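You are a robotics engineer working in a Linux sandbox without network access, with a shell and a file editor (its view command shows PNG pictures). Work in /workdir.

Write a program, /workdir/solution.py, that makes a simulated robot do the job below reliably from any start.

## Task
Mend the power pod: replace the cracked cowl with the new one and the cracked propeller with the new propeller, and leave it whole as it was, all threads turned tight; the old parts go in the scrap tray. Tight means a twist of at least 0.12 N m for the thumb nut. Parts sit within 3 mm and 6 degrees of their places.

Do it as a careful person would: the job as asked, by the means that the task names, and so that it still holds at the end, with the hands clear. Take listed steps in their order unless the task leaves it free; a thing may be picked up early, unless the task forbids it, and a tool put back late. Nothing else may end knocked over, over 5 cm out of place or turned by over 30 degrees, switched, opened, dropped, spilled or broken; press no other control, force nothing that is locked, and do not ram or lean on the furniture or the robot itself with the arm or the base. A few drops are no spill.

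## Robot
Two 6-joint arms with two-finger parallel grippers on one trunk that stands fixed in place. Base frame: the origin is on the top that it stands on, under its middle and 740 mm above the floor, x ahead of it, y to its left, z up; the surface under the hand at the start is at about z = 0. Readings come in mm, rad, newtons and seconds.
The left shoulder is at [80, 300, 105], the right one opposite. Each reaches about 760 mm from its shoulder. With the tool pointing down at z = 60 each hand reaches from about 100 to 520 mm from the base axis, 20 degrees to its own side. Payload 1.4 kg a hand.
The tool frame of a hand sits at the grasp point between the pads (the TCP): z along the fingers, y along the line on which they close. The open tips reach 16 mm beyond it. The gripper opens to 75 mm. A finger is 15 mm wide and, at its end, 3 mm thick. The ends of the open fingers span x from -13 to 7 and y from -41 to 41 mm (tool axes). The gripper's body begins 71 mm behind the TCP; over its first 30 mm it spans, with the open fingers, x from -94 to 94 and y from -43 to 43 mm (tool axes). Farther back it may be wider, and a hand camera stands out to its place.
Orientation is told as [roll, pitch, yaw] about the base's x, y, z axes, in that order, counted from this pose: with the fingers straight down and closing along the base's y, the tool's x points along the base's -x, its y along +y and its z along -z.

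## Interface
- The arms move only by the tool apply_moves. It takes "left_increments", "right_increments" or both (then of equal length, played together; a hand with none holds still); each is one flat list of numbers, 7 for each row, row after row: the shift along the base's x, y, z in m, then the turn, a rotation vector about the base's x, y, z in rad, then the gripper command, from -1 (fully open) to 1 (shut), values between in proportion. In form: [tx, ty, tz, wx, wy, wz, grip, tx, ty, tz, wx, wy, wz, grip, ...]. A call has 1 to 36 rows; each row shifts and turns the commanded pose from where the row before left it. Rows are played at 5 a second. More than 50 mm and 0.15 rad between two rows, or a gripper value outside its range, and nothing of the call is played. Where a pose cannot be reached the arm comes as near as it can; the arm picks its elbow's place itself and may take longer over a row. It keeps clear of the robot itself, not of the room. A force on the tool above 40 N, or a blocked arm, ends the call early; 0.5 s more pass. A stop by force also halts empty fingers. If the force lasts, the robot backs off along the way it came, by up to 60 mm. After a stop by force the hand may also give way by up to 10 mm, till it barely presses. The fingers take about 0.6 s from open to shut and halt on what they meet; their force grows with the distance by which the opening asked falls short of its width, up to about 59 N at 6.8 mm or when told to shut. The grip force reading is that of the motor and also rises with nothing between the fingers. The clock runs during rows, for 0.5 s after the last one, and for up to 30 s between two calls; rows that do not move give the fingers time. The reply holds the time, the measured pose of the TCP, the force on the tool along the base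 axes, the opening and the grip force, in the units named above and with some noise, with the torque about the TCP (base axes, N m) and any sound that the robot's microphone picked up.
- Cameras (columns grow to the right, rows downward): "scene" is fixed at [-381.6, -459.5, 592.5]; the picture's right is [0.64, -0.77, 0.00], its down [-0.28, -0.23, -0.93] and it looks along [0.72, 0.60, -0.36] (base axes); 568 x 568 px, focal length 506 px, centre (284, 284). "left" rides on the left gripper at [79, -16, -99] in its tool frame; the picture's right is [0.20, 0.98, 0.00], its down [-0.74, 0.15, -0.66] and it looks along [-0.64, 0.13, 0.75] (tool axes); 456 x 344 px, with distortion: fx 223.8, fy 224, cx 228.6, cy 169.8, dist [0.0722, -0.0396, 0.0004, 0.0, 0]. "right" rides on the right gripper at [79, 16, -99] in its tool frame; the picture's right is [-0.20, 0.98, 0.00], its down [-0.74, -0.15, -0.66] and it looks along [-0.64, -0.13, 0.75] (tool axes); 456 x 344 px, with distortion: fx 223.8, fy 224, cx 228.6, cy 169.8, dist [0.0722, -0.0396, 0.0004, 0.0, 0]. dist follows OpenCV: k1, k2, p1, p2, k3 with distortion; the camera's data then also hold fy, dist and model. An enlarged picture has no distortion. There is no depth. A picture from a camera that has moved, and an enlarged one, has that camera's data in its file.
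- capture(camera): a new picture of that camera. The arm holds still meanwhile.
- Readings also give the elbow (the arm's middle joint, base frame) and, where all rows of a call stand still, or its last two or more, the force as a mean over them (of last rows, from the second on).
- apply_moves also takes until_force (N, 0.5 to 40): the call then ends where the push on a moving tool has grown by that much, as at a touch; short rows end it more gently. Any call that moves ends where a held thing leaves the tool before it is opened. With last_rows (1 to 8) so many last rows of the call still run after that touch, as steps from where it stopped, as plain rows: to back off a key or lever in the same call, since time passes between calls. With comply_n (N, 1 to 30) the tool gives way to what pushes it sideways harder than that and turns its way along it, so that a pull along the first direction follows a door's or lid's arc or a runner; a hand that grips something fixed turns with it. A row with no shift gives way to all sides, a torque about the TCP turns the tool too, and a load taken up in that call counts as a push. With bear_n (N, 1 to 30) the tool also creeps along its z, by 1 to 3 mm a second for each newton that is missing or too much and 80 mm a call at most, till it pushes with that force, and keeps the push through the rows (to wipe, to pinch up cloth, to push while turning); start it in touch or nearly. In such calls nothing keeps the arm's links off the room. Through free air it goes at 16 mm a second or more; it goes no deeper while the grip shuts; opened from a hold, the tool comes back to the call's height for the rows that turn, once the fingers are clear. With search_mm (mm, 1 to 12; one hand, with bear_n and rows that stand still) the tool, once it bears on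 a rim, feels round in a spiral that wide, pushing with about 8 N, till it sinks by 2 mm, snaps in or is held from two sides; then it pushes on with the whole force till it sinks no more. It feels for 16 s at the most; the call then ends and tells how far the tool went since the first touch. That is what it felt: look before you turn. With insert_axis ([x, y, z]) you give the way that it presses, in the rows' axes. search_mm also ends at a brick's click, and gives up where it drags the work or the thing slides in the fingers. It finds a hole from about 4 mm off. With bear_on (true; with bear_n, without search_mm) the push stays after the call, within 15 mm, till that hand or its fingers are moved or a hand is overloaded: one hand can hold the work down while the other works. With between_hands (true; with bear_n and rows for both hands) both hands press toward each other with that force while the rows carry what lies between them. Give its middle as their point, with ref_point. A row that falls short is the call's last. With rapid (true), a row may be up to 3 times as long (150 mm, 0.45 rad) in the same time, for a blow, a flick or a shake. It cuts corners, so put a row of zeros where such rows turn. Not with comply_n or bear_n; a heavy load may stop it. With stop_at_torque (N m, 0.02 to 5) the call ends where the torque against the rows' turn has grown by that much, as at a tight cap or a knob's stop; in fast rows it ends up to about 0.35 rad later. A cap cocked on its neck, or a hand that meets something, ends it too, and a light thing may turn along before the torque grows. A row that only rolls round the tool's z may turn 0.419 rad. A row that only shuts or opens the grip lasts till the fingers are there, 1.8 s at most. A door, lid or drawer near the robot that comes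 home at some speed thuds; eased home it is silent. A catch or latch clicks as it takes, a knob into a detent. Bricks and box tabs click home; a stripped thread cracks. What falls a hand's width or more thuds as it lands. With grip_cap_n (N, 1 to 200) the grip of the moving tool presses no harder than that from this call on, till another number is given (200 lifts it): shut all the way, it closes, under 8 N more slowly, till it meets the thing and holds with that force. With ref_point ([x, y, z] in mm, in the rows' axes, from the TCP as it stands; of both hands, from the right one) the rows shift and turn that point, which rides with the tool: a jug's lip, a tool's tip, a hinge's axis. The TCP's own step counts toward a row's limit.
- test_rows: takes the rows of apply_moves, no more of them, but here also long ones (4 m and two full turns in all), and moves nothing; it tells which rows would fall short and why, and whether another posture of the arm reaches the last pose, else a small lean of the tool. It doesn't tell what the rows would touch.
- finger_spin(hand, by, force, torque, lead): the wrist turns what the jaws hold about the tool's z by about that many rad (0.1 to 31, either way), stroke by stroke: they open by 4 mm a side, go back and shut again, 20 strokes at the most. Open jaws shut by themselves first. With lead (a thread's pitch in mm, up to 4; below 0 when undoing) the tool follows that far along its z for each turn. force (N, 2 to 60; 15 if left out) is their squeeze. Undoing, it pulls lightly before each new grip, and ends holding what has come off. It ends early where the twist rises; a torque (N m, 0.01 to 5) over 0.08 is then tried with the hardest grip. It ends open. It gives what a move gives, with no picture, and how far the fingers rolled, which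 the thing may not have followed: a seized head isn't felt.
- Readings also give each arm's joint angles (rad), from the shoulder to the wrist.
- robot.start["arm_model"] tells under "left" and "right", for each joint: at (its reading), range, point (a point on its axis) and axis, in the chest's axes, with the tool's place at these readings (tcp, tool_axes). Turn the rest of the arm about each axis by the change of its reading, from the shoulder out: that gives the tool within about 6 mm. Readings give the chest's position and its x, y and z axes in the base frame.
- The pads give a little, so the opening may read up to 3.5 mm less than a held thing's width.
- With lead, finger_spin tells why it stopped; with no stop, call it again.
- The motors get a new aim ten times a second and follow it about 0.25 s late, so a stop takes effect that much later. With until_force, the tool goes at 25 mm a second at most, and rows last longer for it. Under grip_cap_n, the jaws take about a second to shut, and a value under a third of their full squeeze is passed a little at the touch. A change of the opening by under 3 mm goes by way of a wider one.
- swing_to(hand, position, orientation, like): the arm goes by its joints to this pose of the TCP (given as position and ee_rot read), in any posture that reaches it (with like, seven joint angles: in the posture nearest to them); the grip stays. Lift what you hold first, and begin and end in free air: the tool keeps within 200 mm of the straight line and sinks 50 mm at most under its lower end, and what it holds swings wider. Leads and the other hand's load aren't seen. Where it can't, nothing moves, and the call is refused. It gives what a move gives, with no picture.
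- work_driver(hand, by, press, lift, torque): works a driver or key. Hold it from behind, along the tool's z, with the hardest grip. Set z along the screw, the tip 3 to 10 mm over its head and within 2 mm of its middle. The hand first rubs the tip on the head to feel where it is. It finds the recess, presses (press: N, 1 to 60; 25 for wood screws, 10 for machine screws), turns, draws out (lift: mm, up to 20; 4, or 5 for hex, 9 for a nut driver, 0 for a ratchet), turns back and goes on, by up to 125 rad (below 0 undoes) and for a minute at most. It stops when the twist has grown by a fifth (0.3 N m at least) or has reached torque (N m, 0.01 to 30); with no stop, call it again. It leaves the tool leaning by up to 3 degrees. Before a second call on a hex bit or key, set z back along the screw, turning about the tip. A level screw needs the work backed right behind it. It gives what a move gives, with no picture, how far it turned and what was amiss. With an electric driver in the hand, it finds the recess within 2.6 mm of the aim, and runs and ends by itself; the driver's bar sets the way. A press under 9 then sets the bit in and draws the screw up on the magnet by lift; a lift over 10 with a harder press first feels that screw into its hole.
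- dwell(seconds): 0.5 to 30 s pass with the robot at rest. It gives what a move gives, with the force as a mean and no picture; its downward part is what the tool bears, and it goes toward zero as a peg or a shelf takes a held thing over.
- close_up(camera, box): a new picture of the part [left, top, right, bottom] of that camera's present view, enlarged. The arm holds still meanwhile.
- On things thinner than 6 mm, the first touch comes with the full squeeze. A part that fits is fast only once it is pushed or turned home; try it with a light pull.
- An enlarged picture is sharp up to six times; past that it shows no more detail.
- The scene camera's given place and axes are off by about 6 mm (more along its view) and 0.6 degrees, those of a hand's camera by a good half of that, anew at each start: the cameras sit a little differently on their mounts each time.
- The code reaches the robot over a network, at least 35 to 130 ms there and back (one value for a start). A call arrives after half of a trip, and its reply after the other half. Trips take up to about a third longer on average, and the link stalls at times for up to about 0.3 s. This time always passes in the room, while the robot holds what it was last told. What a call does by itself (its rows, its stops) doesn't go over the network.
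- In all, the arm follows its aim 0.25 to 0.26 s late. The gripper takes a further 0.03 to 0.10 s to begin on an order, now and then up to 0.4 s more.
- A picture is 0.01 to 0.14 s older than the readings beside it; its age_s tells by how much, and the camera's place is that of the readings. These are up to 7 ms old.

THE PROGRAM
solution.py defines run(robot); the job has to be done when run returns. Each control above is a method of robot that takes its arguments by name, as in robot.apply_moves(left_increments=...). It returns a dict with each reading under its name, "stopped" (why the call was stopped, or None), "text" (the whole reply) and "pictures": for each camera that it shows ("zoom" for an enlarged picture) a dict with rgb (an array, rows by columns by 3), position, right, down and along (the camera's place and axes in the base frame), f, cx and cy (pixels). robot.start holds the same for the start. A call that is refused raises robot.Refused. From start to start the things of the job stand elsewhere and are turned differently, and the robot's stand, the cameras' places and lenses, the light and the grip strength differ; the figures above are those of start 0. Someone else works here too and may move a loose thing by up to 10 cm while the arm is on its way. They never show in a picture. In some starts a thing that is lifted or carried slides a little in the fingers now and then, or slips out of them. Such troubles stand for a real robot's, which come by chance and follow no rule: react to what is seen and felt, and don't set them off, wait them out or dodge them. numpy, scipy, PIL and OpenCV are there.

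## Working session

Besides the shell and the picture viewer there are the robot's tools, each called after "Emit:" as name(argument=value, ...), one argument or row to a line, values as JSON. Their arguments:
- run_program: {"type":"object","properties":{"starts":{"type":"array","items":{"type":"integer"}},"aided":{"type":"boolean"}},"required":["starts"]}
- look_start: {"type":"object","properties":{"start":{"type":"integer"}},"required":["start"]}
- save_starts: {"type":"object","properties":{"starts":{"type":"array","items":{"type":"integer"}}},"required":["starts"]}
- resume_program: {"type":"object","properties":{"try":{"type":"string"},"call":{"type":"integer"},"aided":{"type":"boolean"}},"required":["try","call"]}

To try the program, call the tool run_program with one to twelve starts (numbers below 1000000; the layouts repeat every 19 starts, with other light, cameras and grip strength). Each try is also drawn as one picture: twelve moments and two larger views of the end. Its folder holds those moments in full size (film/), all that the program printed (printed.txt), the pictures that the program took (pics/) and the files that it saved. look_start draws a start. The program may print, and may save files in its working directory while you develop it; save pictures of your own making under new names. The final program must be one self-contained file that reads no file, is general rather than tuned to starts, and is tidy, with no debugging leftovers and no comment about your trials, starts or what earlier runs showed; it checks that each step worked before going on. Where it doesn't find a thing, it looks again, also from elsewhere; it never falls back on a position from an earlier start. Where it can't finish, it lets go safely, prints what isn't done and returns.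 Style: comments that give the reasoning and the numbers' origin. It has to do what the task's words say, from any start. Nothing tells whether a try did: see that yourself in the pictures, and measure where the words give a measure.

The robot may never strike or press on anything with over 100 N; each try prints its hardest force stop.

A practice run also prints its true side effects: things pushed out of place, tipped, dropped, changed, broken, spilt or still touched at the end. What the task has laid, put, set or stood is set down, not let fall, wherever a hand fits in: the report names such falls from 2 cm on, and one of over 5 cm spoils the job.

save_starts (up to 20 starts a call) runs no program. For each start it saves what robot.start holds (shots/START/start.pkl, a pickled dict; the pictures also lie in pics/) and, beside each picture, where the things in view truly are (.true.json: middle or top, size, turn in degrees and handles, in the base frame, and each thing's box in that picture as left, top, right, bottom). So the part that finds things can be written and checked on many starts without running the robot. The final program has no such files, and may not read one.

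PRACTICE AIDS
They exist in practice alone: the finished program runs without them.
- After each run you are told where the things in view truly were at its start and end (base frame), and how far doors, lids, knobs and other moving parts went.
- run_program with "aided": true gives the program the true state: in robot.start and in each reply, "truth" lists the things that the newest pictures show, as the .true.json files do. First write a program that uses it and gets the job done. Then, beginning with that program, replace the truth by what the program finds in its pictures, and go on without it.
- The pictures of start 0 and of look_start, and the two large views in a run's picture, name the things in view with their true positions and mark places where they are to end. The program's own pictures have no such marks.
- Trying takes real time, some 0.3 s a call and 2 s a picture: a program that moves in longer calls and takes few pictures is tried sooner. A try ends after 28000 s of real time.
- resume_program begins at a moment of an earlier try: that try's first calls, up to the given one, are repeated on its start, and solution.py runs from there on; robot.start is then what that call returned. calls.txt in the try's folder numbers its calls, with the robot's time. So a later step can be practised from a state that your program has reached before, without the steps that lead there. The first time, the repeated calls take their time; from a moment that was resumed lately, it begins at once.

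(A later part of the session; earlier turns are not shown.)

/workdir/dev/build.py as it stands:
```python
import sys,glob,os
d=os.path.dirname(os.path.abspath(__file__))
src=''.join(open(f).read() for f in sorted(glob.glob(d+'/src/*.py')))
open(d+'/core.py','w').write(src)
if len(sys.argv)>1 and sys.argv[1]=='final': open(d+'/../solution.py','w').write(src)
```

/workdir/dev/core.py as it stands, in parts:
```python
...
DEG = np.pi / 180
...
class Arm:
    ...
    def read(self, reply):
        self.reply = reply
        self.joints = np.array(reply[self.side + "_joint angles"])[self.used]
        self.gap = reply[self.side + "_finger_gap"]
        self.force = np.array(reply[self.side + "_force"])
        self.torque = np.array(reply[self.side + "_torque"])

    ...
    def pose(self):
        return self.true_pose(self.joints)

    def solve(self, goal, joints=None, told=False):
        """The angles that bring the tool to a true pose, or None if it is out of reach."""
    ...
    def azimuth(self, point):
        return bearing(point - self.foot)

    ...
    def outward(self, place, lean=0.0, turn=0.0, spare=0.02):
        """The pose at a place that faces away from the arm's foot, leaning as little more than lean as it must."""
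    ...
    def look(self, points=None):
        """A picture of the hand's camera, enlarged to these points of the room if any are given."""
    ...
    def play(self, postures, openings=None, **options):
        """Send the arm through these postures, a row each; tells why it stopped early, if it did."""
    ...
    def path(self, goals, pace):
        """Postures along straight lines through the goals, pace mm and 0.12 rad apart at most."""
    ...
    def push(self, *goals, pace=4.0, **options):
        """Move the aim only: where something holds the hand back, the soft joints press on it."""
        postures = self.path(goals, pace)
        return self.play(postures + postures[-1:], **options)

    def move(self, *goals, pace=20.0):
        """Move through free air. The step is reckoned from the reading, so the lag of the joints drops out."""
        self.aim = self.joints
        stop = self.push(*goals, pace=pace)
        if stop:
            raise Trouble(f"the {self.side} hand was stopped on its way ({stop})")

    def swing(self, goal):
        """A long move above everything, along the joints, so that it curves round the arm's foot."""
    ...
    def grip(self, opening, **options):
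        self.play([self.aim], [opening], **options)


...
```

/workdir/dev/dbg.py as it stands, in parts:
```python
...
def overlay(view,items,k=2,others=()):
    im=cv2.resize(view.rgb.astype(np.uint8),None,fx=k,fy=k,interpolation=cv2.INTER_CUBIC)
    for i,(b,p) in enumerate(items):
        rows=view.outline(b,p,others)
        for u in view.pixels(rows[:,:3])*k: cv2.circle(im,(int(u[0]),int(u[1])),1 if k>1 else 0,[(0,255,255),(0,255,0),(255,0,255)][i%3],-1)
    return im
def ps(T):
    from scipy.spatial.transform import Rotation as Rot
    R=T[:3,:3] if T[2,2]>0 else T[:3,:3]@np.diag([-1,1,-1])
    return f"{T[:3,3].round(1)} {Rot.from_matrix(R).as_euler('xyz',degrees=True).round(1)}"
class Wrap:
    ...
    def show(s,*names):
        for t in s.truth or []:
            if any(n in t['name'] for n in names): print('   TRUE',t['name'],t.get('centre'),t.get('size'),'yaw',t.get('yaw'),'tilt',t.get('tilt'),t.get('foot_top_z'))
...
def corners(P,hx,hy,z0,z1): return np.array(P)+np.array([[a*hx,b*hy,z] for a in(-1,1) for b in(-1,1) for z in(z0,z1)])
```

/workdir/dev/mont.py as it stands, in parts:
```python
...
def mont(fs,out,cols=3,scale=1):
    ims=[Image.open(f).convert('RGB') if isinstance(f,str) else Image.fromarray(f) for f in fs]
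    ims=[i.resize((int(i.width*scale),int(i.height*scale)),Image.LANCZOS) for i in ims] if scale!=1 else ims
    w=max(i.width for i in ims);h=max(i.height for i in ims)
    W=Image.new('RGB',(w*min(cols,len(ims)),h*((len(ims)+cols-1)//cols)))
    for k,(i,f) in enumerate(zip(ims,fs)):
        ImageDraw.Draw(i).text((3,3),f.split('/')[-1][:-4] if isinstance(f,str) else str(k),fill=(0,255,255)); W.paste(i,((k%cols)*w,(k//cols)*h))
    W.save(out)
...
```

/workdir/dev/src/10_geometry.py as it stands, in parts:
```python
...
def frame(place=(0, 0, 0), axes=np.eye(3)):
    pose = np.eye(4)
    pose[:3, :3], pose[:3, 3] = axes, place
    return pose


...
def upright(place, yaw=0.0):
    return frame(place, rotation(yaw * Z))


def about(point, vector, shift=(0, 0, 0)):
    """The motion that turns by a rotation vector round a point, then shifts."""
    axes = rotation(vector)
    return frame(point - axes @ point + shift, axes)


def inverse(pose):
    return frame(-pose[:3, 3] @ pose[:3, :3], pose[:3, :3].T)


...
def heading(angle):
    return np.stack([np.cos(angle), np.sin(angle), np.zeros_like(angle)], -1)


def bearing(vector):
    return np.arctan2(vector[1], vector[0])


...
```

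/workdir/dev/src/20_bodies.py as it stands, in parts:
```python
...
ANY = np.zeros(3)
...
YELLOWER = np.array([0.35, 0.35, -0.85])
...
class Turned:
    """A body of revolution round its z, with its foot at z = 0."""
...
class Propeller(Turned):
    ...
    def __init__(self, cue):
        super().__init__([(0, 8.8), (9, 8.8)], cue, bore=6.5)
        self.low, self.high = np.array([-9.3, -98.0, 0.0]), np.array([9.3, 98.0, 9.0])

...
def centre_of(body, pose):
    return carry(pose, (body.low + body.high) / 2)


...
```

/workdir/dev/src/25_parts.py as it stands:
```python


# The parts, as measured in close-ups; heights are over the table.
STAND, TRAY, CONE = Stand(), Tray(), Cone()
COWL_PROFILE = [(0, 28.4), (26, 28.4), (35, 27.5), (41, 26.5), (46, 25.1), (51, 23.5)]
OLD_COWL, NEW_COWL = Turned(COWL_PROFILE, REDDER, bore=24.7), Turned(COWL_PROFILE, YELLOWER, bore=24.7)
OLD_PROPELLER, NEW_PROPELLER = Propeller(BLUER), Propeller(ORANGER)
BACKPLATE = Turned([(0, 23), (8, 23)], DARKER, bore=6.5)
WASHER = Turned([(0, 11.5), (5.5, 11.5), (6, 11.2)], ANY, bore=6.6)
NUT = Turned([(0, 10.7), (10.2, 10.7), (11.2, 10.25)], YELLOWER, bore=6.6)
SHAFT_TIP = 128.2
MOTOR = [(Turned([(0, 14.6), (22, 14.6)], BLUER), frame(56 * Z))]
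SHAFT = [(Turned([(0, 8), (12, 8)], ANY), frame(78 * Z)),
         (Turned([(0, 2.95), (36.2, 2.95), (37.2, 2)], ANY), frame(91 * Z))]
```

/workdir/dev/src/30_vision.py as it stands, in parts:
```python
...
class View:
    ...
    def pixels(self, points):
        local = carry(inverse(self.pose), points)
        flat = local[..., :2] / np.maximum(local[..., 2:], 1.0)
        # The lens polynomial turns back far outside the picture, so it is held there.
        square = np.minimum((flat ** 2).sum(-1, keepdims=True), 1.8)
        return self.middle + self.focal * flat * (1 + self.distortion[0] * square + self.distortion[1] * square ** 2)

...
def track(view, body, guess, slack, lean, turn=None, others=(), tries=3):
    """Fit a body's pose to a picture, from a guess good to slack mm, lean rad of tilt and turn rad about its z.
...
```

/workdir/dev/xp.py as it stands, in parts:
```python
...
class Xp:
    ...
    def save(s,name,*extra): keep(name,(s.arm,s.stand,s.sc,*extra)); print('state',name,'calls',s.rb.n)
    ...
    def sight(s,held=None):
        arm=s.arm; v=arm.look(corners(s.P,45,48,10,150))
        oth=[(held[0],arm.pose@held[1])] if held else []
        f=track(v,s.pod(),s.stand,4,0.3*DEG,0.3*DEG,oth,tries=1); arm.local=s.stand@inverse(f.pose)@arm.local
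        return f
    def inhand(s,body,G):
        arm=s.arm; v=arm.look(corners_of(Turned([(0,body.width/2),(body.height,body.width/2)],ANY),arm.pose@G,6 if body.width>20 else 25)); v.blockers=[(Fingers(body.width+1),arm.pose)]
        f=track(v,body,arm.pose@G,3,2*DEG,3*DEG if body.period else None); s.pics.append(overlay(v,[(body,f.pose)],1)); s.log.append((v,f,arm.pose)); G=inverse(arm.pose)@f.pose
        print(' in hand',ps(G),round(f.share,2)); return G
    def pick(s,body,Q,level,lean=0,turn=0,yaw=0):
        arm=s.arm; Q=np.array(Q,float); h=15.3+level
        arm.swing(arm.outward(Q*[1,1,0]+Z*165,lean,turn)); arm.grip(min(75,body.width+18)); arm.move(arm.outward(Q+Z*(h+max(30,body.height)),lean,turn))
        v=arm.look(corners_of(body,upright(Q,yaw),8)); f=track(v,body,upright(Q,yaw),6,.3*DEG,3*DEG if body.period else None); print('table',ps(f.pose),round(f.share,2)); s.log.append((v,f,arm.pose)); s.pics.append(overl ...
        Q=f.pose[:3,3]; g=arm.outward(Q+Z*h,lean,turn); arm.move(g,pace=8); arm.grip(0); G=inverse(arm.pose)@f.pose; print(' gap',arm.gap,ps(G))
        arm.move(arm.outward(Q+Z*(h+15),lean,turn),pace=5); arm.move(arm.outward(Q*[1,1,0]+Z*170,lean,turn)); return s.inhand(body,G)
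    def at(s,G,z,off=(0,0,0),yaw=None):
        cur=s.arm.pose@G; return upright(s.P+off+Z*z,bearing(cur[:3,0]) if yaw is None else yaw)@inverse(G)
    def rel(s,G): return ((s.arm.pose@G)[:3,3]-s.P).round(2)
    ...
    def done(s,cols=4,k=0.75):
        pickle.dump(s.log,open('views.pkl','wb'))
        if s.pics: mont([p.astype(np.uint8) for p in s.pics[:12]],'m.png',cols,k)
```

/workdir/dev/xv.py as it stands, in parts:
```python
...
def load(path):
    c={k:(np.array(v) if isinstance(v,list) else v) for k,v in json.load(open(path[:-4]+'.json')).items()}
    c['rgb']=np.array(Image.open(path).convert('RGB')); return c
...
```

Emit:
resume_program(
  try="016_start1",
  call=201,
  aided=true,
)

```text
start 1: the program ran to its end; ended at 463 s after 40 calls; force stops 0; side effects: pp back is still touched; picture: runs/017_start1/film.png
truly, at the start (base frame, mm): new cowl middle [417.0, 441.0, 26.0], turned -155.0 degrees; spinner backplate middle [367.0, 305.0, 95.0], turned -90.0 degrees; new propeller middle [253.0, 534.0, 20.0], turned -77.0 degrees; spinner cone middle [367.0, 305.0, 124.0], turned -90.0 degrees; cracked cowl middle [367.0, 305.0, 62.0], turned -90.0 degrees; cracked propeller middle [367.0, 305.0, 103.0], turned -90.0 degrees; scrap top [483.0, 133.0, 4.0], turned -98.0 degrees; red plug middle [434.0, -275.0, 6.0], turned -90.0 degrees; orange plug middle [430.0, -330.0, 6.0], turned -90.0 degrees; red plug middle [434.0, -215.0, 6.0], turned -90.0 degrees; red lead middle [313.0, -245.0, 3.0]; black plug middle [434.0, -160.0, 6.0], turned -90.0 degrees; scrap tray middle [483.0, 133.0, 15.0], turned -98.0 degrees; black lead middle [313.0, -130.0, 3.0]; black plug middle [434.0, -100.0, 6.0], turned -90.0 degrees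; leaflet middle [657.0, 460.0, 133.0], turned -93.0 degrees
truly, at the end (base frame, mm): new cowl middle [367.0, 305.0, 62.0], turned -175.0 degrees; spinner backplate middle [380.0, 306.0, 132.0], turned -92.0 degrees; new propeller middle [253.0, 534.0, 20.0], turned -77.0 degrees; thick washer middle [226.0, 268.0, 3.0], turned -101.0 degrees; thumb nut middle [228.0, 321.0, 6.0], turned -170.0 degrees; spinner cone middle [228.0, 382.0, 25.0], turned -66.0 degrees; cracked propeller middle [466.0, 96.0, 24.0], turned -96.0 degrees; scrap top [483.0, 134.0, 4.0], turned -98.0 degrees; red plug middle [434.0, -275.0, 6.0], turned -90.0 degrees; orange plug middle [430.0, -330.0, 6.0], turned -90.0 degrees; red plug middle [434.0, -215.0, 6.0], turned -90.0 degrees; red lead middle [313.0, -245.0, 3.0]; black plug middle [434.0, -160.0, 6.0], turned -90.0 degrees; black lead middle [313.0, -130.0, 3.0]; black plug middle [434.0, -100.0, 6.0], turned -90.0 degrees; scrap tray middle [483.0, 134.0, 15.0], turned -98.0 degrees
[0.  1.5 0. ] [  0.76   1.96 127.24] -> [  0.46   1.86 127.44] [  0.66   1.87 127.08] [ 2.9 -0.4  8.5]
[-2.  0.  0.] [ -2.35  -1.22 127.52] -> [  0.24  -1.23 126.76] [ -0.34  -0.8  120.86] [ 4.2 -0.8  3.2]
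[ 0.  -2.5  0. ] [  0.37  -2.18 125.11] -> [  0.55  -1.75 122.77] [  0.16  -1.71 116.81] [ 1.8 -0.6 -0.4]
[2.5 0.  0. ] [ -0.01  -0.12 123.24] -> [  1.07  -1.08 121.82] [  1.31  -0.95 117.28] [1.  1.4 0.8]
[2.  2.5 0. ] [  1.25   3.41 127.34] -> [  2.71   4.07 127.58] [  2.8    4.07 127.33] [ 3.1 -0.7  6.6]
#233 apply 421.0 [369.2, 308.6, 149.9] F [1.0, -0.4, 0.3] T [0.0, 0.0, 0.0] gap 44.5 57.5  
#234 apply 422.0 [367.5, 308.1, 147.2] F [1.4, 0.1, 0.5] T [-0.03, -0.02, -0.02] gap 44.5 56.7  
#235 apply 439.8 [368.4, 306.0, 142.1] F [1.0, 1.5, 11.1] T [0.03, 0.1, -0.09] gap 44.5 56.7  {'the left tool went since the first touch': [0.4, -0.7, 0.1]}
[ -1.25   0.7  126.82]
#236 apply 441.2 [370.9, 302.9, 139.1] F [-1.7, 0.8, 1.9] T [0.15, 0.14, 0.03] gap 44.5 56.9  
#237 apply 442.4 [370.9, 304.8, 139.3] F [-3.3, -0.3, -1.5] T [0.08, -0.01, 0.0] gap 44.5 56.6  
#238 apply 443.6 [381.9, 302.7, 145.5] F [4.2, -0.8, 1.9] T [0.05, 0.15, 0.03] gap 44.5 57.1  
#239 apply 461.0 [383.4, 305.3, 142.5] F [-5.3, -1.6, 6.3] T [0.02, 0.07, 0.09] gap 44.5 56.9  {'the left tool went since the first touch': [-0.5, 1.2, -0.2]}
[ 15.37  -1.47 127.21]
#240 apply 462.6 [382.9, 307.0, 142.5] F [-2.1, -1.4, 6.1] T [-0.07, -0.03, 0.02] gap 44.5 57.1  
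 in hand [ 1.3  0.1 16.6] [ -0.2   0.4 -28.5] 0.92
```

```bash
cd /workdir
cat >> dev/xp.py <<'EOF'
def peck(x,G,off,low,yaw=None,top=133):
    arm=x.arm; keep_=arm.aim
    up=arm.path([x.at(G,top,off,yaw)],6); arm.aim=up[-1]; down=arm.path([x.at(G,low,off,yaw)],2); arm.aim=keep_
    back=up[-1]-np.array([.6,.5,.5,.9,.9,0])*DEG*np.r_[1,np.sign(down[-1]-up[-1])[1:4],1,1]
    arm.play(up+[back,back,(back+up[-1])/2,up[-1]]+down+down[-1:])
EOF
cat > solution.py <<'EOF'
import sys; sys.path.insert(0,'/workdir/dev')
from xp import *
def run(robot):
    x=Xp(robot,'g',201); arm=x.arm; G=x.extra[0]
    arm.move(x.at(G,136)); yaw=bearing((arm.pose@G)[:3,0]); shift=np.zeros(3)
    for k in range(3):
        peck(x,G,shift,130.5,yaw); a=x.rel(G); x.sight((BACKPLATE,G)); e=x.rel(G); print('dry',shift,a,e); shift-=e*[1,1,0]
    print('aim z lag',e[2]-130.5)
    for off in([0,0,0],[.8,0,0],[-.8,0,0],[0,.8,0],[0,-.8,0],[1.5,0,0],[-1.5,0,0],[0,1.5,0],[0,-1.5,0]):
        peck(x,G,shift+off,122.5,yaw); a=x.rel(G); 
        if a[2]>125.5: x.sight((BACKPLATE,G))
        print(off,a,x.rel(G),arm.force)
    x.done()
EOF
```

```text
(no output)
```

Emit:
resume_program(
  try="016_start1",
  call=201,
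)

```text
start 1: the program ran to its end; ended at 388 s after 25 calls; force stops 0; side effects: pp back is still touched; picture: runs/018_start1/film.png
truly, at the start (base frame, mm): new cowl middle [417.0, 441.0, 26.0], turned -155.0 degrees; spinner backplate middle [367.0, 305.0, 95.0], turned -90.0 degrees; new propeller middle [253.0, 534.0, 20.0], turned -77.0 degrees; spinner cone middle [367.0, 305.0, 124.0], turned -90.0 degrees; cracked cowl middle [367.0, 305.0, 62.0], turned -90.0 degrees; cracked propeller middle [367.0, 305.0, 103.0], turned -90.0 degrees; scrap top [483.0, 133.0, 4.0], turned -98.0 degrees; red plug middle [434.0, -275.0, 6.0], turned -90.0 degrees; orange plug middle [430.0, -330.0, 6.0], turned -90.0 degrees; red plug middle [434.0, -215.0, 6.0], turned -90.0 degrees; red lead middle [313.0, -245.0, 3.0]; black plug middle [434.0, -160.0, 6.0], turned -90.0 degrees; scrap tray middle [483.0, 133.0, 15.0], turned -98.0 degrees; black lead middle [313.0, -130.0, 3.0]; black plug middle [434.0, -100.0, 6.0], turned -90.0 degrees; leaflet middle [657.0, 460.0, 133.0], turned -93.0 degrees
truly, at the end (base frame, mm): new cowl middle [367.0, 305.0, 62.0], turned -175.0 degrees; spinner backplate middle [368.0, 308.0, 131.0], turned -92.0 degrees; new propeller middle [253.0, 534.0, 20.0], turned -77.0 degrees; thick washer middle [226.0, 268.0, 3.0], turned -101.0 degrees; thumb nut middle [228.0, 321.0, 6.0], turned -170.0 degrees; spinner cone middle [228.0, 382.0, 25.0], turned -66.0 degrees; cracked cowl middle [571.0, 134.0, 33.0], turned -28.0 degrees; cracked propeller middle [466.0, 96.0, 24.0], turned -96.0 degrees; scrap top [483.0, 134.0, 4.0], turned -98.0 degrees; red plug middle [434.0, -275.0, 6.0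], turned -90.0 degrees; orange plug middle [430.0, -330.0, 6.0], turned -90.0 degrees; red plug middle [434.0, -215.0, 6.0], turned -90.0 degrees; red lead middle [313.0, -245.0, 3.0]; black plug middle [434.0, -160.0, 6.0], turned -90.0 degrees; black lead middle [313.0, -130.0, 3.0]; black plug middle [434.0, -100.0, 6.0], turned -90.0 degrees
dry [0. 0. 0.] [ -0.29   0.88 132.09] [ -0.19   0.68 132.2 ]
dry [ 0.19 -0.68  0.  ] [ -0.18  -0.33 129.94] [  0.38  -0.38 130.42]
dry [-0.19 -0.3   0.  ] [  0.65  -0.33 130.84] [  0.38  -1.28 130.82]
aim z lag 0.3199999999999932
[0, 0, 0] [ -0.19   2.17 126.95] [ -0.67   2.14 127.7 ] [2.9 0.2 5.1]
[0.8, 0, 0] [  0.32   2.75 127.25] [  0.48   2.95 127.7 ] [3.3 0.5 5.9]
[-0.8, 0, 0] [ -1.63   2.43 127.26] [ -1.33   2.65 127.78] [ 4.6 -0.3  4.7]
[0, 0.8, 0] [  0.71   3.22 127.58] [  0.57   2.99 127.66] [4.  0.6 4.9]
[0, -0.8, 0] [  0.3    0.68 126.88] [  0.19   0.07 126.89] [ 2.8 -0.7  4.3]
[1.5, 0, 0] [  2.32   2.2  127.34] [  2.48   3.59 127.75] [ 1.6 -0.2  4.5]
[-1.5, 0, 0] [ -1.18   2.8  127.34] [ -1.49   2.31 127.65] [ 3.6 -0.3  4.7]
[0, 1.5, 0] [  0.58   4.39 127.5 ] [  0.46   4.53 127.7 ] [3.6 0.4 6.2]
[0, -1.5, 0] [  1.41   1.99 127.66] [  1.33   2.04 127.73] [4.2 0.8 5.4]
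```

```bash
cd /workdir; cat > solution.py <<'EOF'
import sys; sys.path.insert(0,'/workdir/dev')
from xp import *
def run(robot):
    x=Xp(robot,'g',201); arm=x.arm; G=x.extra[0]
    arm.move(x.at(G,140)); yaw=bearing((arm.pose@G)[:3,0]); shift=np.zeros(3)
    def rep(t): print(t,np.degrees(arm.joints-arm.aim).round(1),x.rel(G))
    for k in range(6):
        peck(x,G,shift,134,yaw,137); rep('peck')
    for k in range(4):
        arm.play([arm.aim]*3); rep('hold')
    g=x.at(G,134,shift,yaw); q0=arm.solve(g,arm.aim)
    for k in range(5):
        t=np.linspace(0,1,17)
        arm.play([arm.solve(frame(3.5*(1-u)*np.array([np.cos(u*4*np.pi),np.sin(u*4*np.pi),np.cos(u*8*np.pi)]))@g,q0) for u in t]); rep('dith')
    for k in range(8):
        arm.play([q0+np.array([.1*(k+1),0,0,0,0,0])*DEG]*2); rep('step')
    for k in range(8):
        arm.play([q0+np.array([.7-.1*k,0,0,0,0,0])*DEG]*2); rep('back')
EOF
```

```text
(no output)
```

Emit:
resume_program(
  try="016_start1",
  call=201,
)

```text
start 1: the program ran to its end; ended at 406 s after 32 calls; force stops 0; side effects: pp back is still touched; picture: runs/019_start1/film.png
truly, at the start (base frame, mm): new cowl middle [417.0, 441.0, 26.0], turned -155.0 degrees; spinner backplate middle [367.0, 305.0, 95.0], turned -90.0 degrees; new propeller middle [253.0, 534.0, 20.0], turned -77.0 degrees; spinner cone middle [367.0, 305.0, 124.0], turned -90.0 degrees; cracked cowl middle [367.0, 305.0, 62.0], turned -90.0 degrees; cracked propeller middle [367.0, 305.0, 103.0], turned -90.0 degrees; scrap top [483.0, 133.0, 4.0], turned -98.0 degrees; red plug middle [434.0, -275.0, 6.0], turned -90.0 degrees; orange plug middle [430.0, -330.0, 6.0], turned -90.0 degrees; red plug middle [434.0, -215.0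, 6.0], turned -90.0 degrees; red lead middle [313.0, -245.0, 3.0]; black plug middle [434.0, -160.0, 6.0], turned -90.0 degrees; scrap tray middle [483.0, 133.0, 15.0], turned -98.0 degrees; black lead middle [313.0, -130.0, 3.0]; black plug middle [434.0, -100.0, 6.0], turned -90.0 degrees; leaflet middle [657.0, 460.0, 133.0], turned -93.0 degrees
truly, at the end (base frame, mm): new cowl middle [367.0, 305.0, 62.0], turned -175.0 degrees; spinner backplate middle [369.0, 305.0, 139.0], turned -92.0 degrees; new propeller middle [253.0, 534.0, 20.0], turned -77.0 degrees; thick washer middle [226.0, 268.0, 3.0], turned -101.0 degrees; thumb nut middle [228.0, 321.0, 6.0], turned -170.0 degrees; spinner cone middle [228.0, 382.0, 25.0], turned -66.0 degrees; cracked cowl middle [571.0, 134.0, 33.0], turned -28.0 degrees; cracked propeller middle [466.0, 96.0, 24.0], turned -96.0 degrees; scrap top [483.0, 134.0, 4.0], turned -98.0 degrees; red plug middle [434.0, -275.0, 6.0], turned -90.0 degrees; orange plug middle [430.0, -330.0, 6.0], turned -90.0 degrees; red plug middle [434.0, -215.0, 6.0], turned -90.0 degrees; red lead middle [313.0, -245.0, 3.0]; black plug middle [434.0, -160.0, 6.0], turned -90.0 degrees; black lead middle [313.0, -130.0, 3.0]; black plug middle [434.0, -100.0, 6.0], turned -90.0 degrees
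peck [-0.4  0.3 -0.4  0.4 -0.5 -0.4] [ -0.38   0.91 134.22]
peck [-0.1  0.4 -0.5  0.3 -0.3 -0.3] [  0.71  -0.54 133.67]
peck [-0.3  0.6 -0.6  0.5 -0.3 -0.3] [  0.38   0.65 133.9 ]
peck [-0.4  0.6 -0.9  0.7 -0.5 -0.4] [  0.69   0.94 135.06]
peck [-0.3  0.6 -0.5  0.5 -0.3 -0.4] [ -0.06   0.69 133.5 ]
peck [-0.5  0.4 -0.5  0.4 -0.5 -0.5] [  0.15   1.32 133.78]
hold [-0.5  0.4 -0.5  0.4 -0.5 -0.5] [  0.15   1.32 133.78]
hold [-0.5  0.4 -0.5  0.4 -0.5 -0.5] [  0.15   1.32 133.78]
hold [-0.5  0.4 -0.5  0.4 -0.5 -0.5] [  0.15   1.32 133.78]
hold [-0.5  0.4 -0.5  0.4 -0.5 -0.5] [  0.15   1.32 133.78]
dith [-0.2  0.3 -0.5  0.3 -0.5 -0.3] [  0.63  -0.31 134.24]
dith [-0.2  0.3 -0.6  0.3 -0.5 -0.3] [  1.29  -0.3  134.85]
dith [-0.2  0.4 -0.5  0.2 -0.5 -0.2] [  0.96  -0.39 133.63]
dith [-0.2  0.4 -0.5  0.5 -0.5 -0.3] [ -0.1   -0.33 134.06]
dith [-0.1  0.3 -0.5  0.3 -0.5 -0.2] [  0.65  -1.   134.24]
step [-0.2  0.3 -0.5  0.3 -0.5 -0.1] [  0.65  -1.09 134.24]
step [-0.2  0.3 -0.5  0.3 -0.5 -0.1] [  0.87  -1.39 134.44]
step [-0.3  0.3 -0.5  0.3 -0.5 -0.1] [  0.87  -1.39 134.44]
step [-0.2  0.3 -0.4  0.1 -0.3 -0.2] [  1.    -2.13 133.68]
step [-0.3  0.3 -0.4  0.1 -0.3 -0.2] [  1.    -2.13 133.68]
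step [-0.4  0.3 -0.4  0.1 -0.3 -0.2] [  1.    -2.13 133.68]
step [-0.3  0.3 -0.4  0.1 -0.3 -0.2] [  1.01  -3.04 133.68]
step [-0.4  0.3 -0.4  0.1 -0.3 -0.2] [  1.01  -3.04 133.68]
back [-0.3  0.3 -0.4  0.1 -0.3 -0.2] [  1.01  -3.04 133.68]
back [-0.2  0.3 -0.4  0.1 -0.3 -0.2] [  1.01  -3.04 133.68]
back [-0.2  0.3 -0.4  0.1 -0.3 -0.2] [  1.01  -2.73 133.68]
back [-0.1  0.3 -0.4  0.1 -0.3 -0.2] [  1.01  -2.73 133.68]
back [ 0.   0.3 -0.4  0.1 -0.3 -0.2] [  1.01  -2.73 133.68]
back [ 0.   0.3 -0.4  0.1 -0.3 -0.2] [  1.    -2.13 133.68]
back [ 0.   0.3 -0.5  0.2 -0.3 -0.3] [  0.91  -1.44 134.18]
back [-0.2  0.3 -0.9  0.3 -0.3 -0.3] [  2.14   0.09 135.66]
```

```bash
cd /workdir
cat >> dev/xp.py <<'EOF'
def peck2(x,G,off,yaw,low=123.5,top=131,tw=12,r=1.5):
    arm=x.arm
    goals=[x.at(G,top,off,yaw),x.at(G,top,off,yaw),x.at(G,(top+low)/2,off,yaw),x.at(G,low,off,yaw)]
    for u in np.linspace(0,1,11)[1:]:
        goals.append(x.at(G,low-u*1.5,off+r*np.sin(np.pi*u)*heading(u*4*np.pi),yaw+tw*DEG*np.sin(2*np.pi*u)))
    arm.push(*goals,pace=4)
def insert(x,G,yaw,shift,n=8,**kw):
    for k in range(n):
        peck2(x,G,shift,yaw,**kw); e=x.rel(G); print('    ',shift.round(1),e,end='')
        if e[2]<125.5: print(' IN',k+1); return True
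        shift=shift-0.7*e*[1,1,0]
    print(' FAIL')
EOF
cat > solution.py <<'EOF'
import sys; sys.path.insert(0,'/workdir/dev')
from xp import *
def run(robot):
    x=Xp(robot,'g',201); arm=x.arm; G=x.extra[0]; rng=np.random.default_rng(1)
    arm.move(x.at(G,136)); yaw=bearing((arm.pose@G)[:3,0]); arm.move(x.at(G,131.5,yaw=yaw)); x.sight((BACKPLATE,G)); print(x.rel(G)); arm.aim=arm.joints
    for k in range(12):
        insert(x,G,yaw,rng.normal(size=3)*[1,1,0])
        arm.push(x.at(G,131,yaw=yaw))
EOF
```

```text
(no output)
```

Emit:
resume_program(
  try="016_start1",
  call=201,
)

```text
start 1: the program ran to its end; ended at 461 s after 35 calls; force stops 0; side effects: pp back is still touched; picture: runs/020_start1/film.png
truly, at the start (base frame, mm): new cowl middle [417.0, 441.0, 26.0], turned -155.0 degrees; spinner backplate middle [367.0, 305.0, 95.0], turned -90.0 degrees; new propeller middle [253.0, 534.0, 20.0], turned -77.0 degrees; spinner cone middle [367.0, 305.0, 124.0], turned -90.0 degrees; cracked cowl middle [367.0, 305.0, 62.0], turned -90.0 degrees; cracked propeller middle [367.0, 305.0, 103.0], turned -90.0 degrees; scrap top [483.0, 133.0, 4.0], turned -98.0 degrees; red plug middle [434.0, -275.0, 6.0], turned -90.0 degrees; orange plug middle [430.0, -330.0, 6.0], turned -90.0 degrees; red plug middle [434.0, -215.0, 6.0], turned -90.0 degrees; red lead middle [313.0, -245.0, 3.0]; black plug middle [434.0, -160.0, 6.0], turned -90.0 degrees; scrap tray middle [483.0, 133.0, 15.0], turned -98.0 degrees; black lead middle [313.0, -130.0, 3.0]; black plug middle [434.0, -100.0, 6.0], turned -90.0 degrees; leaflet middle [657.0, 460.0, 133.0], turned -93.0 degrees
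truly, at the end (base frame, mm): new cowl middle [367.0, 305.0, 62.0], turned -175.0 degrees; spinner backplate middle [367.0, 306.0, 131.0], turned -92.0 degrees; new propeller middle [253.0, 534.0, 20.0], turned -77.0 degrees; thick washer middle [226.0, 268.0, 3.0], turned -101.0 degrees; thumb nut middle [228.0, 321.0, 6.0], turned -170.0 degrees; spinner cone middle [228.0, 382.0, 25.0], turned -66.0 degrees; cracked cowl middle [571.0, 134.0, 33.0], turned -28.0 degrees; cracked propeller middle [466.0, 96.0, 24.0], turned -96.0 degrees; scrap top [483.0, 134.0, 4.0], turned -98.0 degrees; red plug middle [434.0, -275.0, 6.0], turned -90.0 degrees; orange plug middle [430.0, -330.0, 6.0], turned -90.0 degrees; red plug middle [434.0, -215.0, 6.0], turned -90.0 degrees; red lead middle [313.0, -245.0, 3.0]; black plug middle [434.0, -160.0, 6.0], turned -90.0 degrees; black lead middle [313.0, -130.0, 3.0]; black plug middle [434.0, -100.0, 6.0], turned -90.0 degrees
[ -1.7   -0.58 130.8 ]
     [0.3 0.8 0. ] [  0.66   1.43 127.32]     [-0.1 -0.2  0. ] [  0.98  -0.19 125.13] IN 2
     [-1.3  0.9  0. ] [ -1.04   1.46 127.52]     [-0.6 -0.1  0. ] [ -0.44   0.31 121.88] IN 2
     [-0.5  0.6  0. ] [  0.81   0.07 121.77] IN 1
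     [0.3 0.  0. ] [  1.46  -0.27 120.42] IN 1
     [-0.7 -0.2 -0. ] [  0.85  -0.01 121.59] IN 1
     [ 0.6  0.  -0. ] [  0.22   1.83 127.08]     [ 0.4 -1.2 -0. ] [  0.73  -0.48 120.37] IN 2
     [-0.8 -0.3  0. ] [  0.4   -0.03 121.24] IN 1
     [-0.3  1.3  0. ] [ -0.24   2.77 126.9 ]     [-0.1 -0.6  0. ] [ -0.18   0.82 126.95]     [ 0.  -1.2  0. ] [  1.41  -0.37 120.92] IN 3
     [-2.7 -1.9 -0. ] [ -0.33  -0.54 118.98] IN 1
     [-0.4  0.2  0. ] [  0.3    0.24 119.47] IN 1
     [ 2.1 -1.1 -0. ] [  1.78   1.25 126.82]     [ 0.9 -2.  -0. ] [  0.83  -0.83 119.3 ] IN 2
     [2.  0.6 0. ] [  1.68   2.48 127.4 ]     [ 0.9 -1.1  0. ] [  0.83   1.4  126.73]     [ 0.3 -2.1  0. ] [  1.03  -0.46 119.83] IN 3
```

```bash
cd /workdir
cat >> dev/xp.py <<'EOF'
def insert2(x,G,yaw,n=8,**kw):
    arm=x.arm; shift=np.zeros(3)
    for k in range(n):
        arm.aim=arm.joints; a=x.rel(G)
        peck2(x,G,shift,yaw,**kw); e=x.rel(G); print('    ',a,shift.round(1),e)
        if e[2]<125.5: print(' IN',k+1); return True
        shift=shift-0.5*e*[1,1,0]; arm.push(x.at(G,133,yaw=yaw))
    print(' FAIL')
def seat(x,body,G,z,yaw,op):
    arm=x.arm; arm.push(x.at(G,z-4,yaw=yaw),pace=4); print('seat',z,x.rel(G),arm.force); arm.push(x.at(G,z-1,yaw=yaw)); arm.grip(op)
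    arm.push(frame(Z*(140-z))@x.at(G,z,yaw=yaw),pace=10); x.mounted.append((body,upright(Z*z,0)))
EOF
cat > solution.py <<'EOF'
import sys; sys.path.insert(0,'/workdir/dev')
from xp import *
def run(robot):
    x=Xp(robot,'g',201); arm=x.arm; G=x.extra[0]; P=x.P
    def on(body,G,z,op,yaw=None):
        arm.move(x.at(G,137,yaw=yaw)); yaw=bearing((arm.pose@G)[:3,0]) if yaw is None else yaw; arm.move(x.at(G,132,yaw=yaw)); f=x.sight((body,G)); print('sight',round(f.share,2))
        insert2(x,G,yaw)
        if op: seat(x,body,G,z,yaw,op)
        return yaw
    on(BACKPLATE,G,91,62)
    Q=np.array([253,534,15.]); az=arm.azimuth(Q)
    G=x.pick(NEW_PROPELLER,Q,1.5,0,(103*DEG-az),13*DEG)
    arm.swing(arm.outward(P+Z*160,0,90*DEG)); on(NEW_PROPELLER,G,99,30,0); x.sight(); x.rb.show('new prop','backp')
    G=x.pick(WASHER,[226,268,0],.5); arm.swing(arm.outward(P+Z*160)); on(WASHER,G,108,36)
    G=x.pick(NUT,[228,321,0],1.5); arm.swing(arm.outward(P+Z*160)); yaw=on(NUT,G,120,0)
    arm.push(x.at(G,116,yaw=yaw)); print(x.rel(G),arm.force); x.sight((NUT,G)); x.inhand(NUT,G); print(x.rel(G)); x.rb.show('new prop','backp','washer','nut')
    x.save('h',G,x.mounted); x.done()
EOF
```

```text
(no output)
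```

Emit:
resume_program(
  try="016_start1",
  call=201,
  aided=true,
)

```text
start 1: the program ran to its end; ended at 442 s after 62 calls; force stops 0; side effects: pp nut is still touched; picture: runs/021_start1/film.png
truly, at the start (base frame, mm): new cowl middle [417.0, 441.0, 26.0], turned -155.0 degrees; spinner backplate middle [367.0, 305.0, 95.0], turned -90.0 degrees; new propeller middle [253.0, 534.0, 20.0], turned -77.0 degrees; spinner cone middle [367.0, 305.0, 124.0], turned -90.0 degrees; cracked cowl middle [367.0, 305.0, 62.0], turned -90.0 degrees; cracked propeller middle [367.0, 305.0, 103.0], turned -90.0 degrees; scrap top [483.0, 133.0, 4.0], turned -98.0 degrees; red plug middle [434.0, -275.0, 6.0], turned -90.0 degrees; orange plug middle [430.0, -330.0, 6.0], turned -90.0 degrees; red plug middle [434.0, -215.0, 6.0], turned -90.0 degrees; red lead middle [313.0, -245.0, 3.0]; black plug middle [434.0, -160.0, 6.0], turned -90.0 degrees; scrap tray middle [483.0, 133.0, 15.0], turned -98.0 degrees; black lead middle [313.0, -130.0, 3.0]; black plug middle [434.0, -100.0, 6.0], turned -90.0 degrees; leaflet middle [657.0, 460.0, 133.0], turned -93.0 degrees
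truly, at the end (base frame, mm): new cowl middle [367.0, 305.0, 62.0], turned -175.0 degrees; spinner backplate middle [368.0, 305.0, 95.0], turned -92.0 degrees; new propeller middle [367.0, 305.0, 103.0], turned -90.0 degrees; thick washer middle [368.0, 305.0, 111.0], turned -90.0 degrees; thumb nut middle [367.0, 305.0, 125.0], turned -175.0 degrees; spinner cone middle [228.0, 382.0, 25.0], turned -66.0 degrees; cracked cowl middle [571.0, 134.0, 33.0], turned -28.0 degrees; cracked propeller middle [466.0, 96.0, 24.0], turned -96.0 degrees; scrap top [483.0, 134.0, 4.0], turned -98.0 degrees; red plug middle [434.0, -275.0, 6.0], turned -90.0 degrees; orange plug middle [430.0, -330.0, 6.0], turned -90.0 degrees; red plug middle [434.0, -215.0, 6.0], turned -90.0 degrees; red lead middle [313.0, -245.0, 3.0]; black plug middle [434.0, -160.0, 6.0], turned -90.0 degrees; black lead middle [313.0, -130.0, 3.0]; black plug middle [434.0, -100.0, 6.0], turned -90.0 degrees
sight 0.8
     [ -1.76  -0.61 131.78] [0. 0. 0.] [  0.88  -0.81 122.79]
 IN 1
seat 91 [ 1.59 -0.04 90.58] [3.  0.6 4.1]
table [255.8 531.1  20.7] [ 0.1 -0.  13.6] 0.86
 gap 16.6 [-0.1 -0.7 15.9] [-0.4 -0.4 88.8]
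 in hand [ 1.5 -0.2 16.5] [-2.5 -0.2 89.3] 0.77
sight 0.85
     [  0.8    2.45 134.04] [0. 0. 0.] [  0.39  -2.74 118.  ]
 IN 1
seat 99 [  0.14  -2.35 100.76] [1.9 1.  6.7]
   TRUE spinner backplate [368.0, 305.0, 95.0] [46.0, 46.0, 8.0] yaw -92.0 tilt 0 [91.0, 99.0]
   TRUE new propeller [367.0, 305.0, 103.0] [196.0, 19.0, 9.0] yaw -90.0 tilt 0 [99.0, 108.0]
table [226.6 269.3   2. ] [ 0.  -0.1 -0. ] 0.78
 gap 21.6 [-1.7 -1.6 15.6] [  0.1  -0.4 -10.3]
 in hand [-2.3 -0.4 16.9] [  1.    1.8 -10.3] 0.83
sight 0.65
     [ -1.6    0.7  131.09] [0. 0. 0.] [ -1.15   0.15 121.9 ]
 IN 1
seat 108 [ -0.82   0.65 110.61] [3.1 0.2 6.4]
table [230.2 320.2  -3.4] [0. 0. 0.] 0.71
 gap 20.4 [-0.5  1.9 18.5] [-0.  -0.   6.7]
 in hand [-1.5  0.6 19.2] [ 0.2 -0.3  6.7] 0.74
sight 0.67
     [ -1.08  -0.31 130.45] [0. 0. 0.] [  1.36   1.16 122.71]
 IN 1
[  2.44   1.34 117.37] [1.2 0.4 0.8]
 in hand [-1.7  0.6 19.4] [ 0.7 -0.   6.7] 0.81
[  2.12   0.8  117.57]
   TRUE spinner backplate [368.0, 305.0, 95.0] [46.0, 46.0, 8.0] yaw -92.0 tilt 0 [91.0, 99.0]
   TRUE new propeller [367.0, 305.0, 103.0] [196.0, 19.0, 9.0] yaw -90.0 tilt 0 [99.0, 108.0]
   TRUE thick washer [368.0, 305.0, 111.0] [23.0, 23.0, 6.0] yaw -90.0 tilt 0 [108.0, 114.0]
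   TRUE thumb nut [367.0, 305.0, 125.0] [22.0, 22.0, 11.0] yaw -175.0 tilt 0 [120.0, 131.0]
state h calls 263
```

```bash
cd /workdir
cat > /tmp/a.py <<'EOF'
import sys; sys.path.insert(0,'/workdir/dev')
from meas import *
L=pickle.load(open('/workdir/runs/021_start1/views.pkl','rb'))
B=[NEW_PROPELLER]*2+[WASHER]*2+[NUT]*3
ims=[]
for (v,f,T),b in zip(L,B):
    u=v.pixels(centre_of(b,f.pose))*2; im=overlay(v,[(b,f.pose)],2); x,y=int(np.clip(u[0]-200,0,500)),int(np.clip(u[1]-200,0,280)); ims.append(im[y:y+400,x:x+400])
mont(ims[:2]+ims[3:],'/tmp/m.png',3)
EOF
python3 /tmp/a.py
```

```text
(no output)
```

View /tmp/m.png

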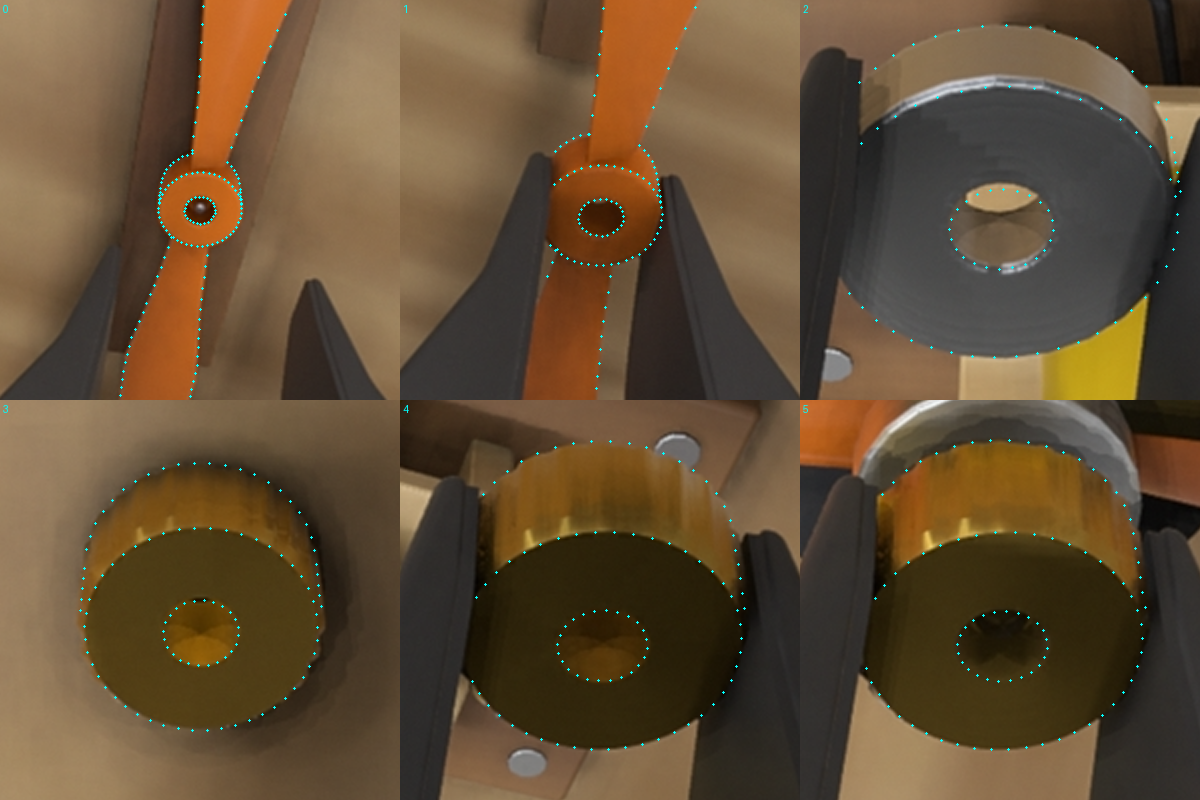

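```bash
cd /workdir; python3 - <<'EOF'
p='dev/src/25_parts.py'; s=open(p).read()
s=s.replace("NUT = Turned([(0, 10.7), (10.2, 10.7), (11.2, 10.25)], YELLOWER, bore=6.6)","NUT = Turned([(0, 10.55), (10.4, 10.55), (11.1, 10.03)], YELLOWER, bore=6.3)")
s=s.replace("WASHER = Turned([(0, 11.5), (5.5, 11.5), (6, 11.2)], ANY, bore=6.6)","WASHER = Turned([(0, 11.5), (6, 11.45)], ANY, bore=6.6)")
open(p,'w').write(s)
p='dev/src/20_bodies.py'; s=open(p).read()
s=s.replace("[(0, 8.8), (9, 8.8)]","[(0, 9), (9, 9)]"); open(p,'w').write(s)
EOF
cd dev; python3 build.py; cd ..
cat > solution.py <<'EOF'
import sys; sys.path.insert(0,'/workdir/dev')
from xp import *
def postures(arm,goals):
    out=[];j=arm.aim
    for g in goals:
        j=arm.solve(g,j); assert j is not None; out.append(j)
    return out
def run(robot):
    x=Xp(robot,'h',263); arm=x.arm; x.mounted=x.extra[1]; P=x.P; rb=x.rb
    g0=arm.outward(P+Z*131.3); S=100*DEG
    at=lambda a,dz: about(P,a*Z,Z*dz)@g0
    def height(z):
        x.sight((NUT,inverse(arm.pose)@upright(P+Z*z))); v=arm.look(corners(P,14,14,112,134)); f=track(v,NUT,upright(P+Z*z),3,.2*DEG); p=f.pose[:3,3]; d=p-v.eye
        t=((P-v.eye)[:2]@d[:2])/(d[:2]@d[:2]); print('  nut',(p-P).round(2),'on axis',(v.eye+t*d)[2].round(2),round(f.share,2)); rb.show('nut','new prop')
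    arm.grip(32); z=6.0; arm.move(at(S,z)); height(120)
    for k in range(10):
        an=np.linspace(S,-S,10); arm.aim=arm.joints
        q=postures(arm,[at(a,z-1.5-(S-a)/2/np.pi) for a in an]); q0=arm.solve(at(S,z),arm.aim); z-=S/np.pi
        arm.play([q0,q0]+q+q[-1:],[32]+[16]*12,rapid=True)
        print(k,ps(arm.pose),arm.force,arm.torque,arm.gap,np.degrees(arm.joints-arm.aim)[5].round(1))
        q=postures(arm,[at(a,z) for a in an[::-1]])
        arm.play([arm.aim]+q[1:]+q[-1:],[32]*11,rapid=True)
        if k in(1,9): height(114+z)
    x.save('i',None,x.mounted)
    rb.loud=True
    for k in range(3):
        arm.move(at(S,0.3)); arm.grip(0)
        st=arm.play(postures(arm,[at(a,0) for a in np.linspace(S,-S,35)]),stop_at_torque=0.15)
        print(ps(arm.pose),st)
        if st: break
        arm.grip(32)
    arm.play([arm.aim]*4); print(ps(arm.pose),{k:v for k,v in rb.last.items() if 'mean' in k})
    a0=bearing(arm.pose[:3,1])-bearing(g0[:3,1])
    for d in range(1,9):
        arm.push(at(a0-d*4*DEG,0)); print(d*4,ps(arm.pose))
    arm.grip(32); height(114)
    x.done()
EOF
```

```text
(no output)
```

Emit:
resume_program(
  try="021_start1",
  call=263,
  aided=true,
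)

```text
start 1: the program ran to its end; ended at 536 s after 43 calls; force stops 0; side effects: none; picture: runs/022_start1/film.png
truly, at the start (base frame, mm): new cowl middle [417.0, 441.0, 26.0], turned -155.0 degrees; spinner backplate middle [367.0, 305.0, 95.0], turned -90.0 degrees; new propeller middle [253.0, 534.0, 20.0], turned -77.0 degrees; spinner cone middle [367.0, 305.0, 124.0], turned -90.0 degrees; cracked cowl middle [367.0, 305.0, 62.0], turned -90.0 degrees; cracked propeller middle [367.0, 305.0, 103.0], turned -90.0 degrees; scrap top [483.0, 133.0, 4.0], turned -98.0 degrees; red plug middle [434.0, -275.0, 6.0], turned -90.0 degrees; orange plug middle [430.0, -330.0, 6.0], turned -90.0 degrees; red plug middle [434.0, -215.0, 6.0], turned -90.0 degrees; red lead middle [313.0, -245.0, 3.0]; black plug middle [434.0, -160.0, 6.0], turned -90.0 degrees; scrap tray middle [483.0, 133.0, 15.0], turned -98.0 degrees; black lead middle [313.0, -130.0, 3.0]; black plug middle [434.0, -100.0, 6.0], turned -90.0 degrees; leaflet middle [657.0, 460.0, 133.0], turned -93.0 degrees
truly, at the end (base frame, mm): new cowl middle [367.0, 305.0, 62.0], turned -175.0 degrees; spinner backplate middle [368.0, 305.0, 95.0], turned -93.0 degrees; new propeller middle [367.0, 305.0, 103.0], turned -92.0 degrees; thick washer middle [367.0, 305.0, 111.0], turned -92.0 degrees; thumb nut middle [367.0, 305.0, 119.0], turned -177.0 degrees; spinner cone middle [228.0, 382.0, 25.0], turned -66.0 degrees; cracked cowl middle [571.0, 134.0, 33.0], turned -28.0 degrees; cracked propeller middle [466.0, 96.0, 24.0], turned -96.0 degrees; scrap top [483.0, 134.0, 4.0], turned -98.0 degrees; red plug middle [434.0, -275.0, 6.0], turned -90.0 degrees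; orange plug middle [430.0, -330.0, 6.0], turned -90.0 degrees; red plug middle [434.0, -215.0, 6.0], turned -90.0 degrees; red lead middle [313.0, -245.0, 3.0]; black plug middle [434.0, -160.0, 6.0], turned -90.0 degrees; black lead middle [313.0, -130.0, 3.0]; black plug middle [434.0, -100.0, 6.0], turned -90.0 degrees
7.0, 305.0, 103.0] [196.0, 19.0, 9.0] yaw -90.0 tilt 0 [99.0, 108.0]
   TRUE thumb nut [367.0, 305.0, 120.0] [22.0, 22.0, 11.0] yaw -5.0 tilt 0 [114.0, 125.0]
state i calls 291
#292 apply 515.9 [369.3, 307.0, 129.9] F [1.1, -0.2, 1.3] T [-0.01, 0.02, 0.0] gap 32.7 0.0  
#293 apply 516.9 [368.5, 307.0, 130.1] F [-1.2, 0.0, 0.3] T [0.04, -0.04, -0.02] gap 19.4 56.9  
#294 apply 525.5 [367.8, 303.2, 128.6] F [-1.5, 0.7, 0.1] T [-0.09, -0.13, -0.09] gap 19.5 56.8 stopped in row 30 (left hand): the torque grew by the amount asked; the commanded pose is now the measured one {'stopped in row 30 (left hand)': 'the torque grew by the amount asked; the commanded pose is now the measured one'}
[368.9 303.2 130.4] [ -0.4  -0.6 -62. ] stopped in row 30 (left hand): the torque grew by the amount asked; the commanded pose is now the measured one
#295 apply 527.0 [367.7, 303.3, 128.7] F [-1.1, 0.0, 0.6] T [0.08, -0.12, 0.0] gap 19.5 56.9  
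[368.9 303.2 130.4] [ -0.4  -0.6 -62. ] {'left_mean force': [-0.51, 0.27, 0.23], 'right_mean force': [-0.57, 0.03, -0.15]}
#296 apply 528.0 [367.6, 303.2, 128.8] F [2.9, -0.8, 0.9] T [0.03, 0.25, 0.24] gap 19.5 57.1  
4 [368.4 303.  130.8] [ -0.1  -0.6 -64.2]
#297 apply 529.0 [367.3, 303.3, 128.8] F [2.3, -0.9, 1.0] T [0.12, -0.17, 0.22] gap 19.5 57.2  
8 [368.3 303.2 131. ] [ -0.1  -0.6 -67.9]
#298 apply 530.0 [367.2, 303.1, 128.7] F [3.1, -1.8, 1.8] T [-0.06, 0.07, 0.73] gap 19.5 56.9  
12 [367.9 303.  130.9] [  0.3  -0.9 -69.1]
#299 apply 531.0 [367.2, 303.0, 128.7] F [1.6, -2.7, 0.5] T [0.05, -0.05, 0.87] gap 19.5 57.0  
16 [368.2 302.7 130.5] [  0.3  -1.3 -71.9]
#300 apply 532.0 [366.5, 303.7, 128.7] F [-0.5, 1.1, 0.0] T [-0.11, 0.01, 0.76] gap 19.9 57.3  
20 [367.3 303.3 130.1] [  0.5  -1.4 -76.1]
#301 apply 533.1 [366.7, 304.4, 128.8] F [0.4, 0.5, -0.3] T [-0.2, -0.03, 0.71] gap 20.1 56.9  
24 [367.4 303.8 130.1] [  0.5  -1.2 -80.3]
#302 apply 534.1 [366.3, 304.9, 128.7] F [0.7, 0.8, 0.4] T [-0.17, -0.03, 0.63] gap 20.4 57.2  
28 [367.2 304.4 130.2] [  0.6  -1.1 -84.9]
#303 apply 535.1 [367.1, 305.7, 128.9] F [3.9, 0.4, 1.6] T [-0.2, 0.22, 0.58] gap 20.4 57.2  
32 [367.5 305.  130.2] [  0.8  -1.  -89.5]
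#304 apply 536.2 [367.7, 304.8, 129.1] F [-4.1, 0.8, -3.2] T [-0.07, -0.07, -0.03] gap 32.3 0.1  
  nut [ -0.01  -0.73 113.72] on axis 114.7 0.71
   TRUE new propeller [367.0, 305.0, 103.0] [196.0, 19.0, 9.0] yaw -92.0 tilt 0 [99.0, 108.0]
   TRUE thumb nut [367.0, 305.0, 119.0] [22.0, 22.0, 11.0] yaw -177.0 tilt 0 [114.0, 125.0]
```

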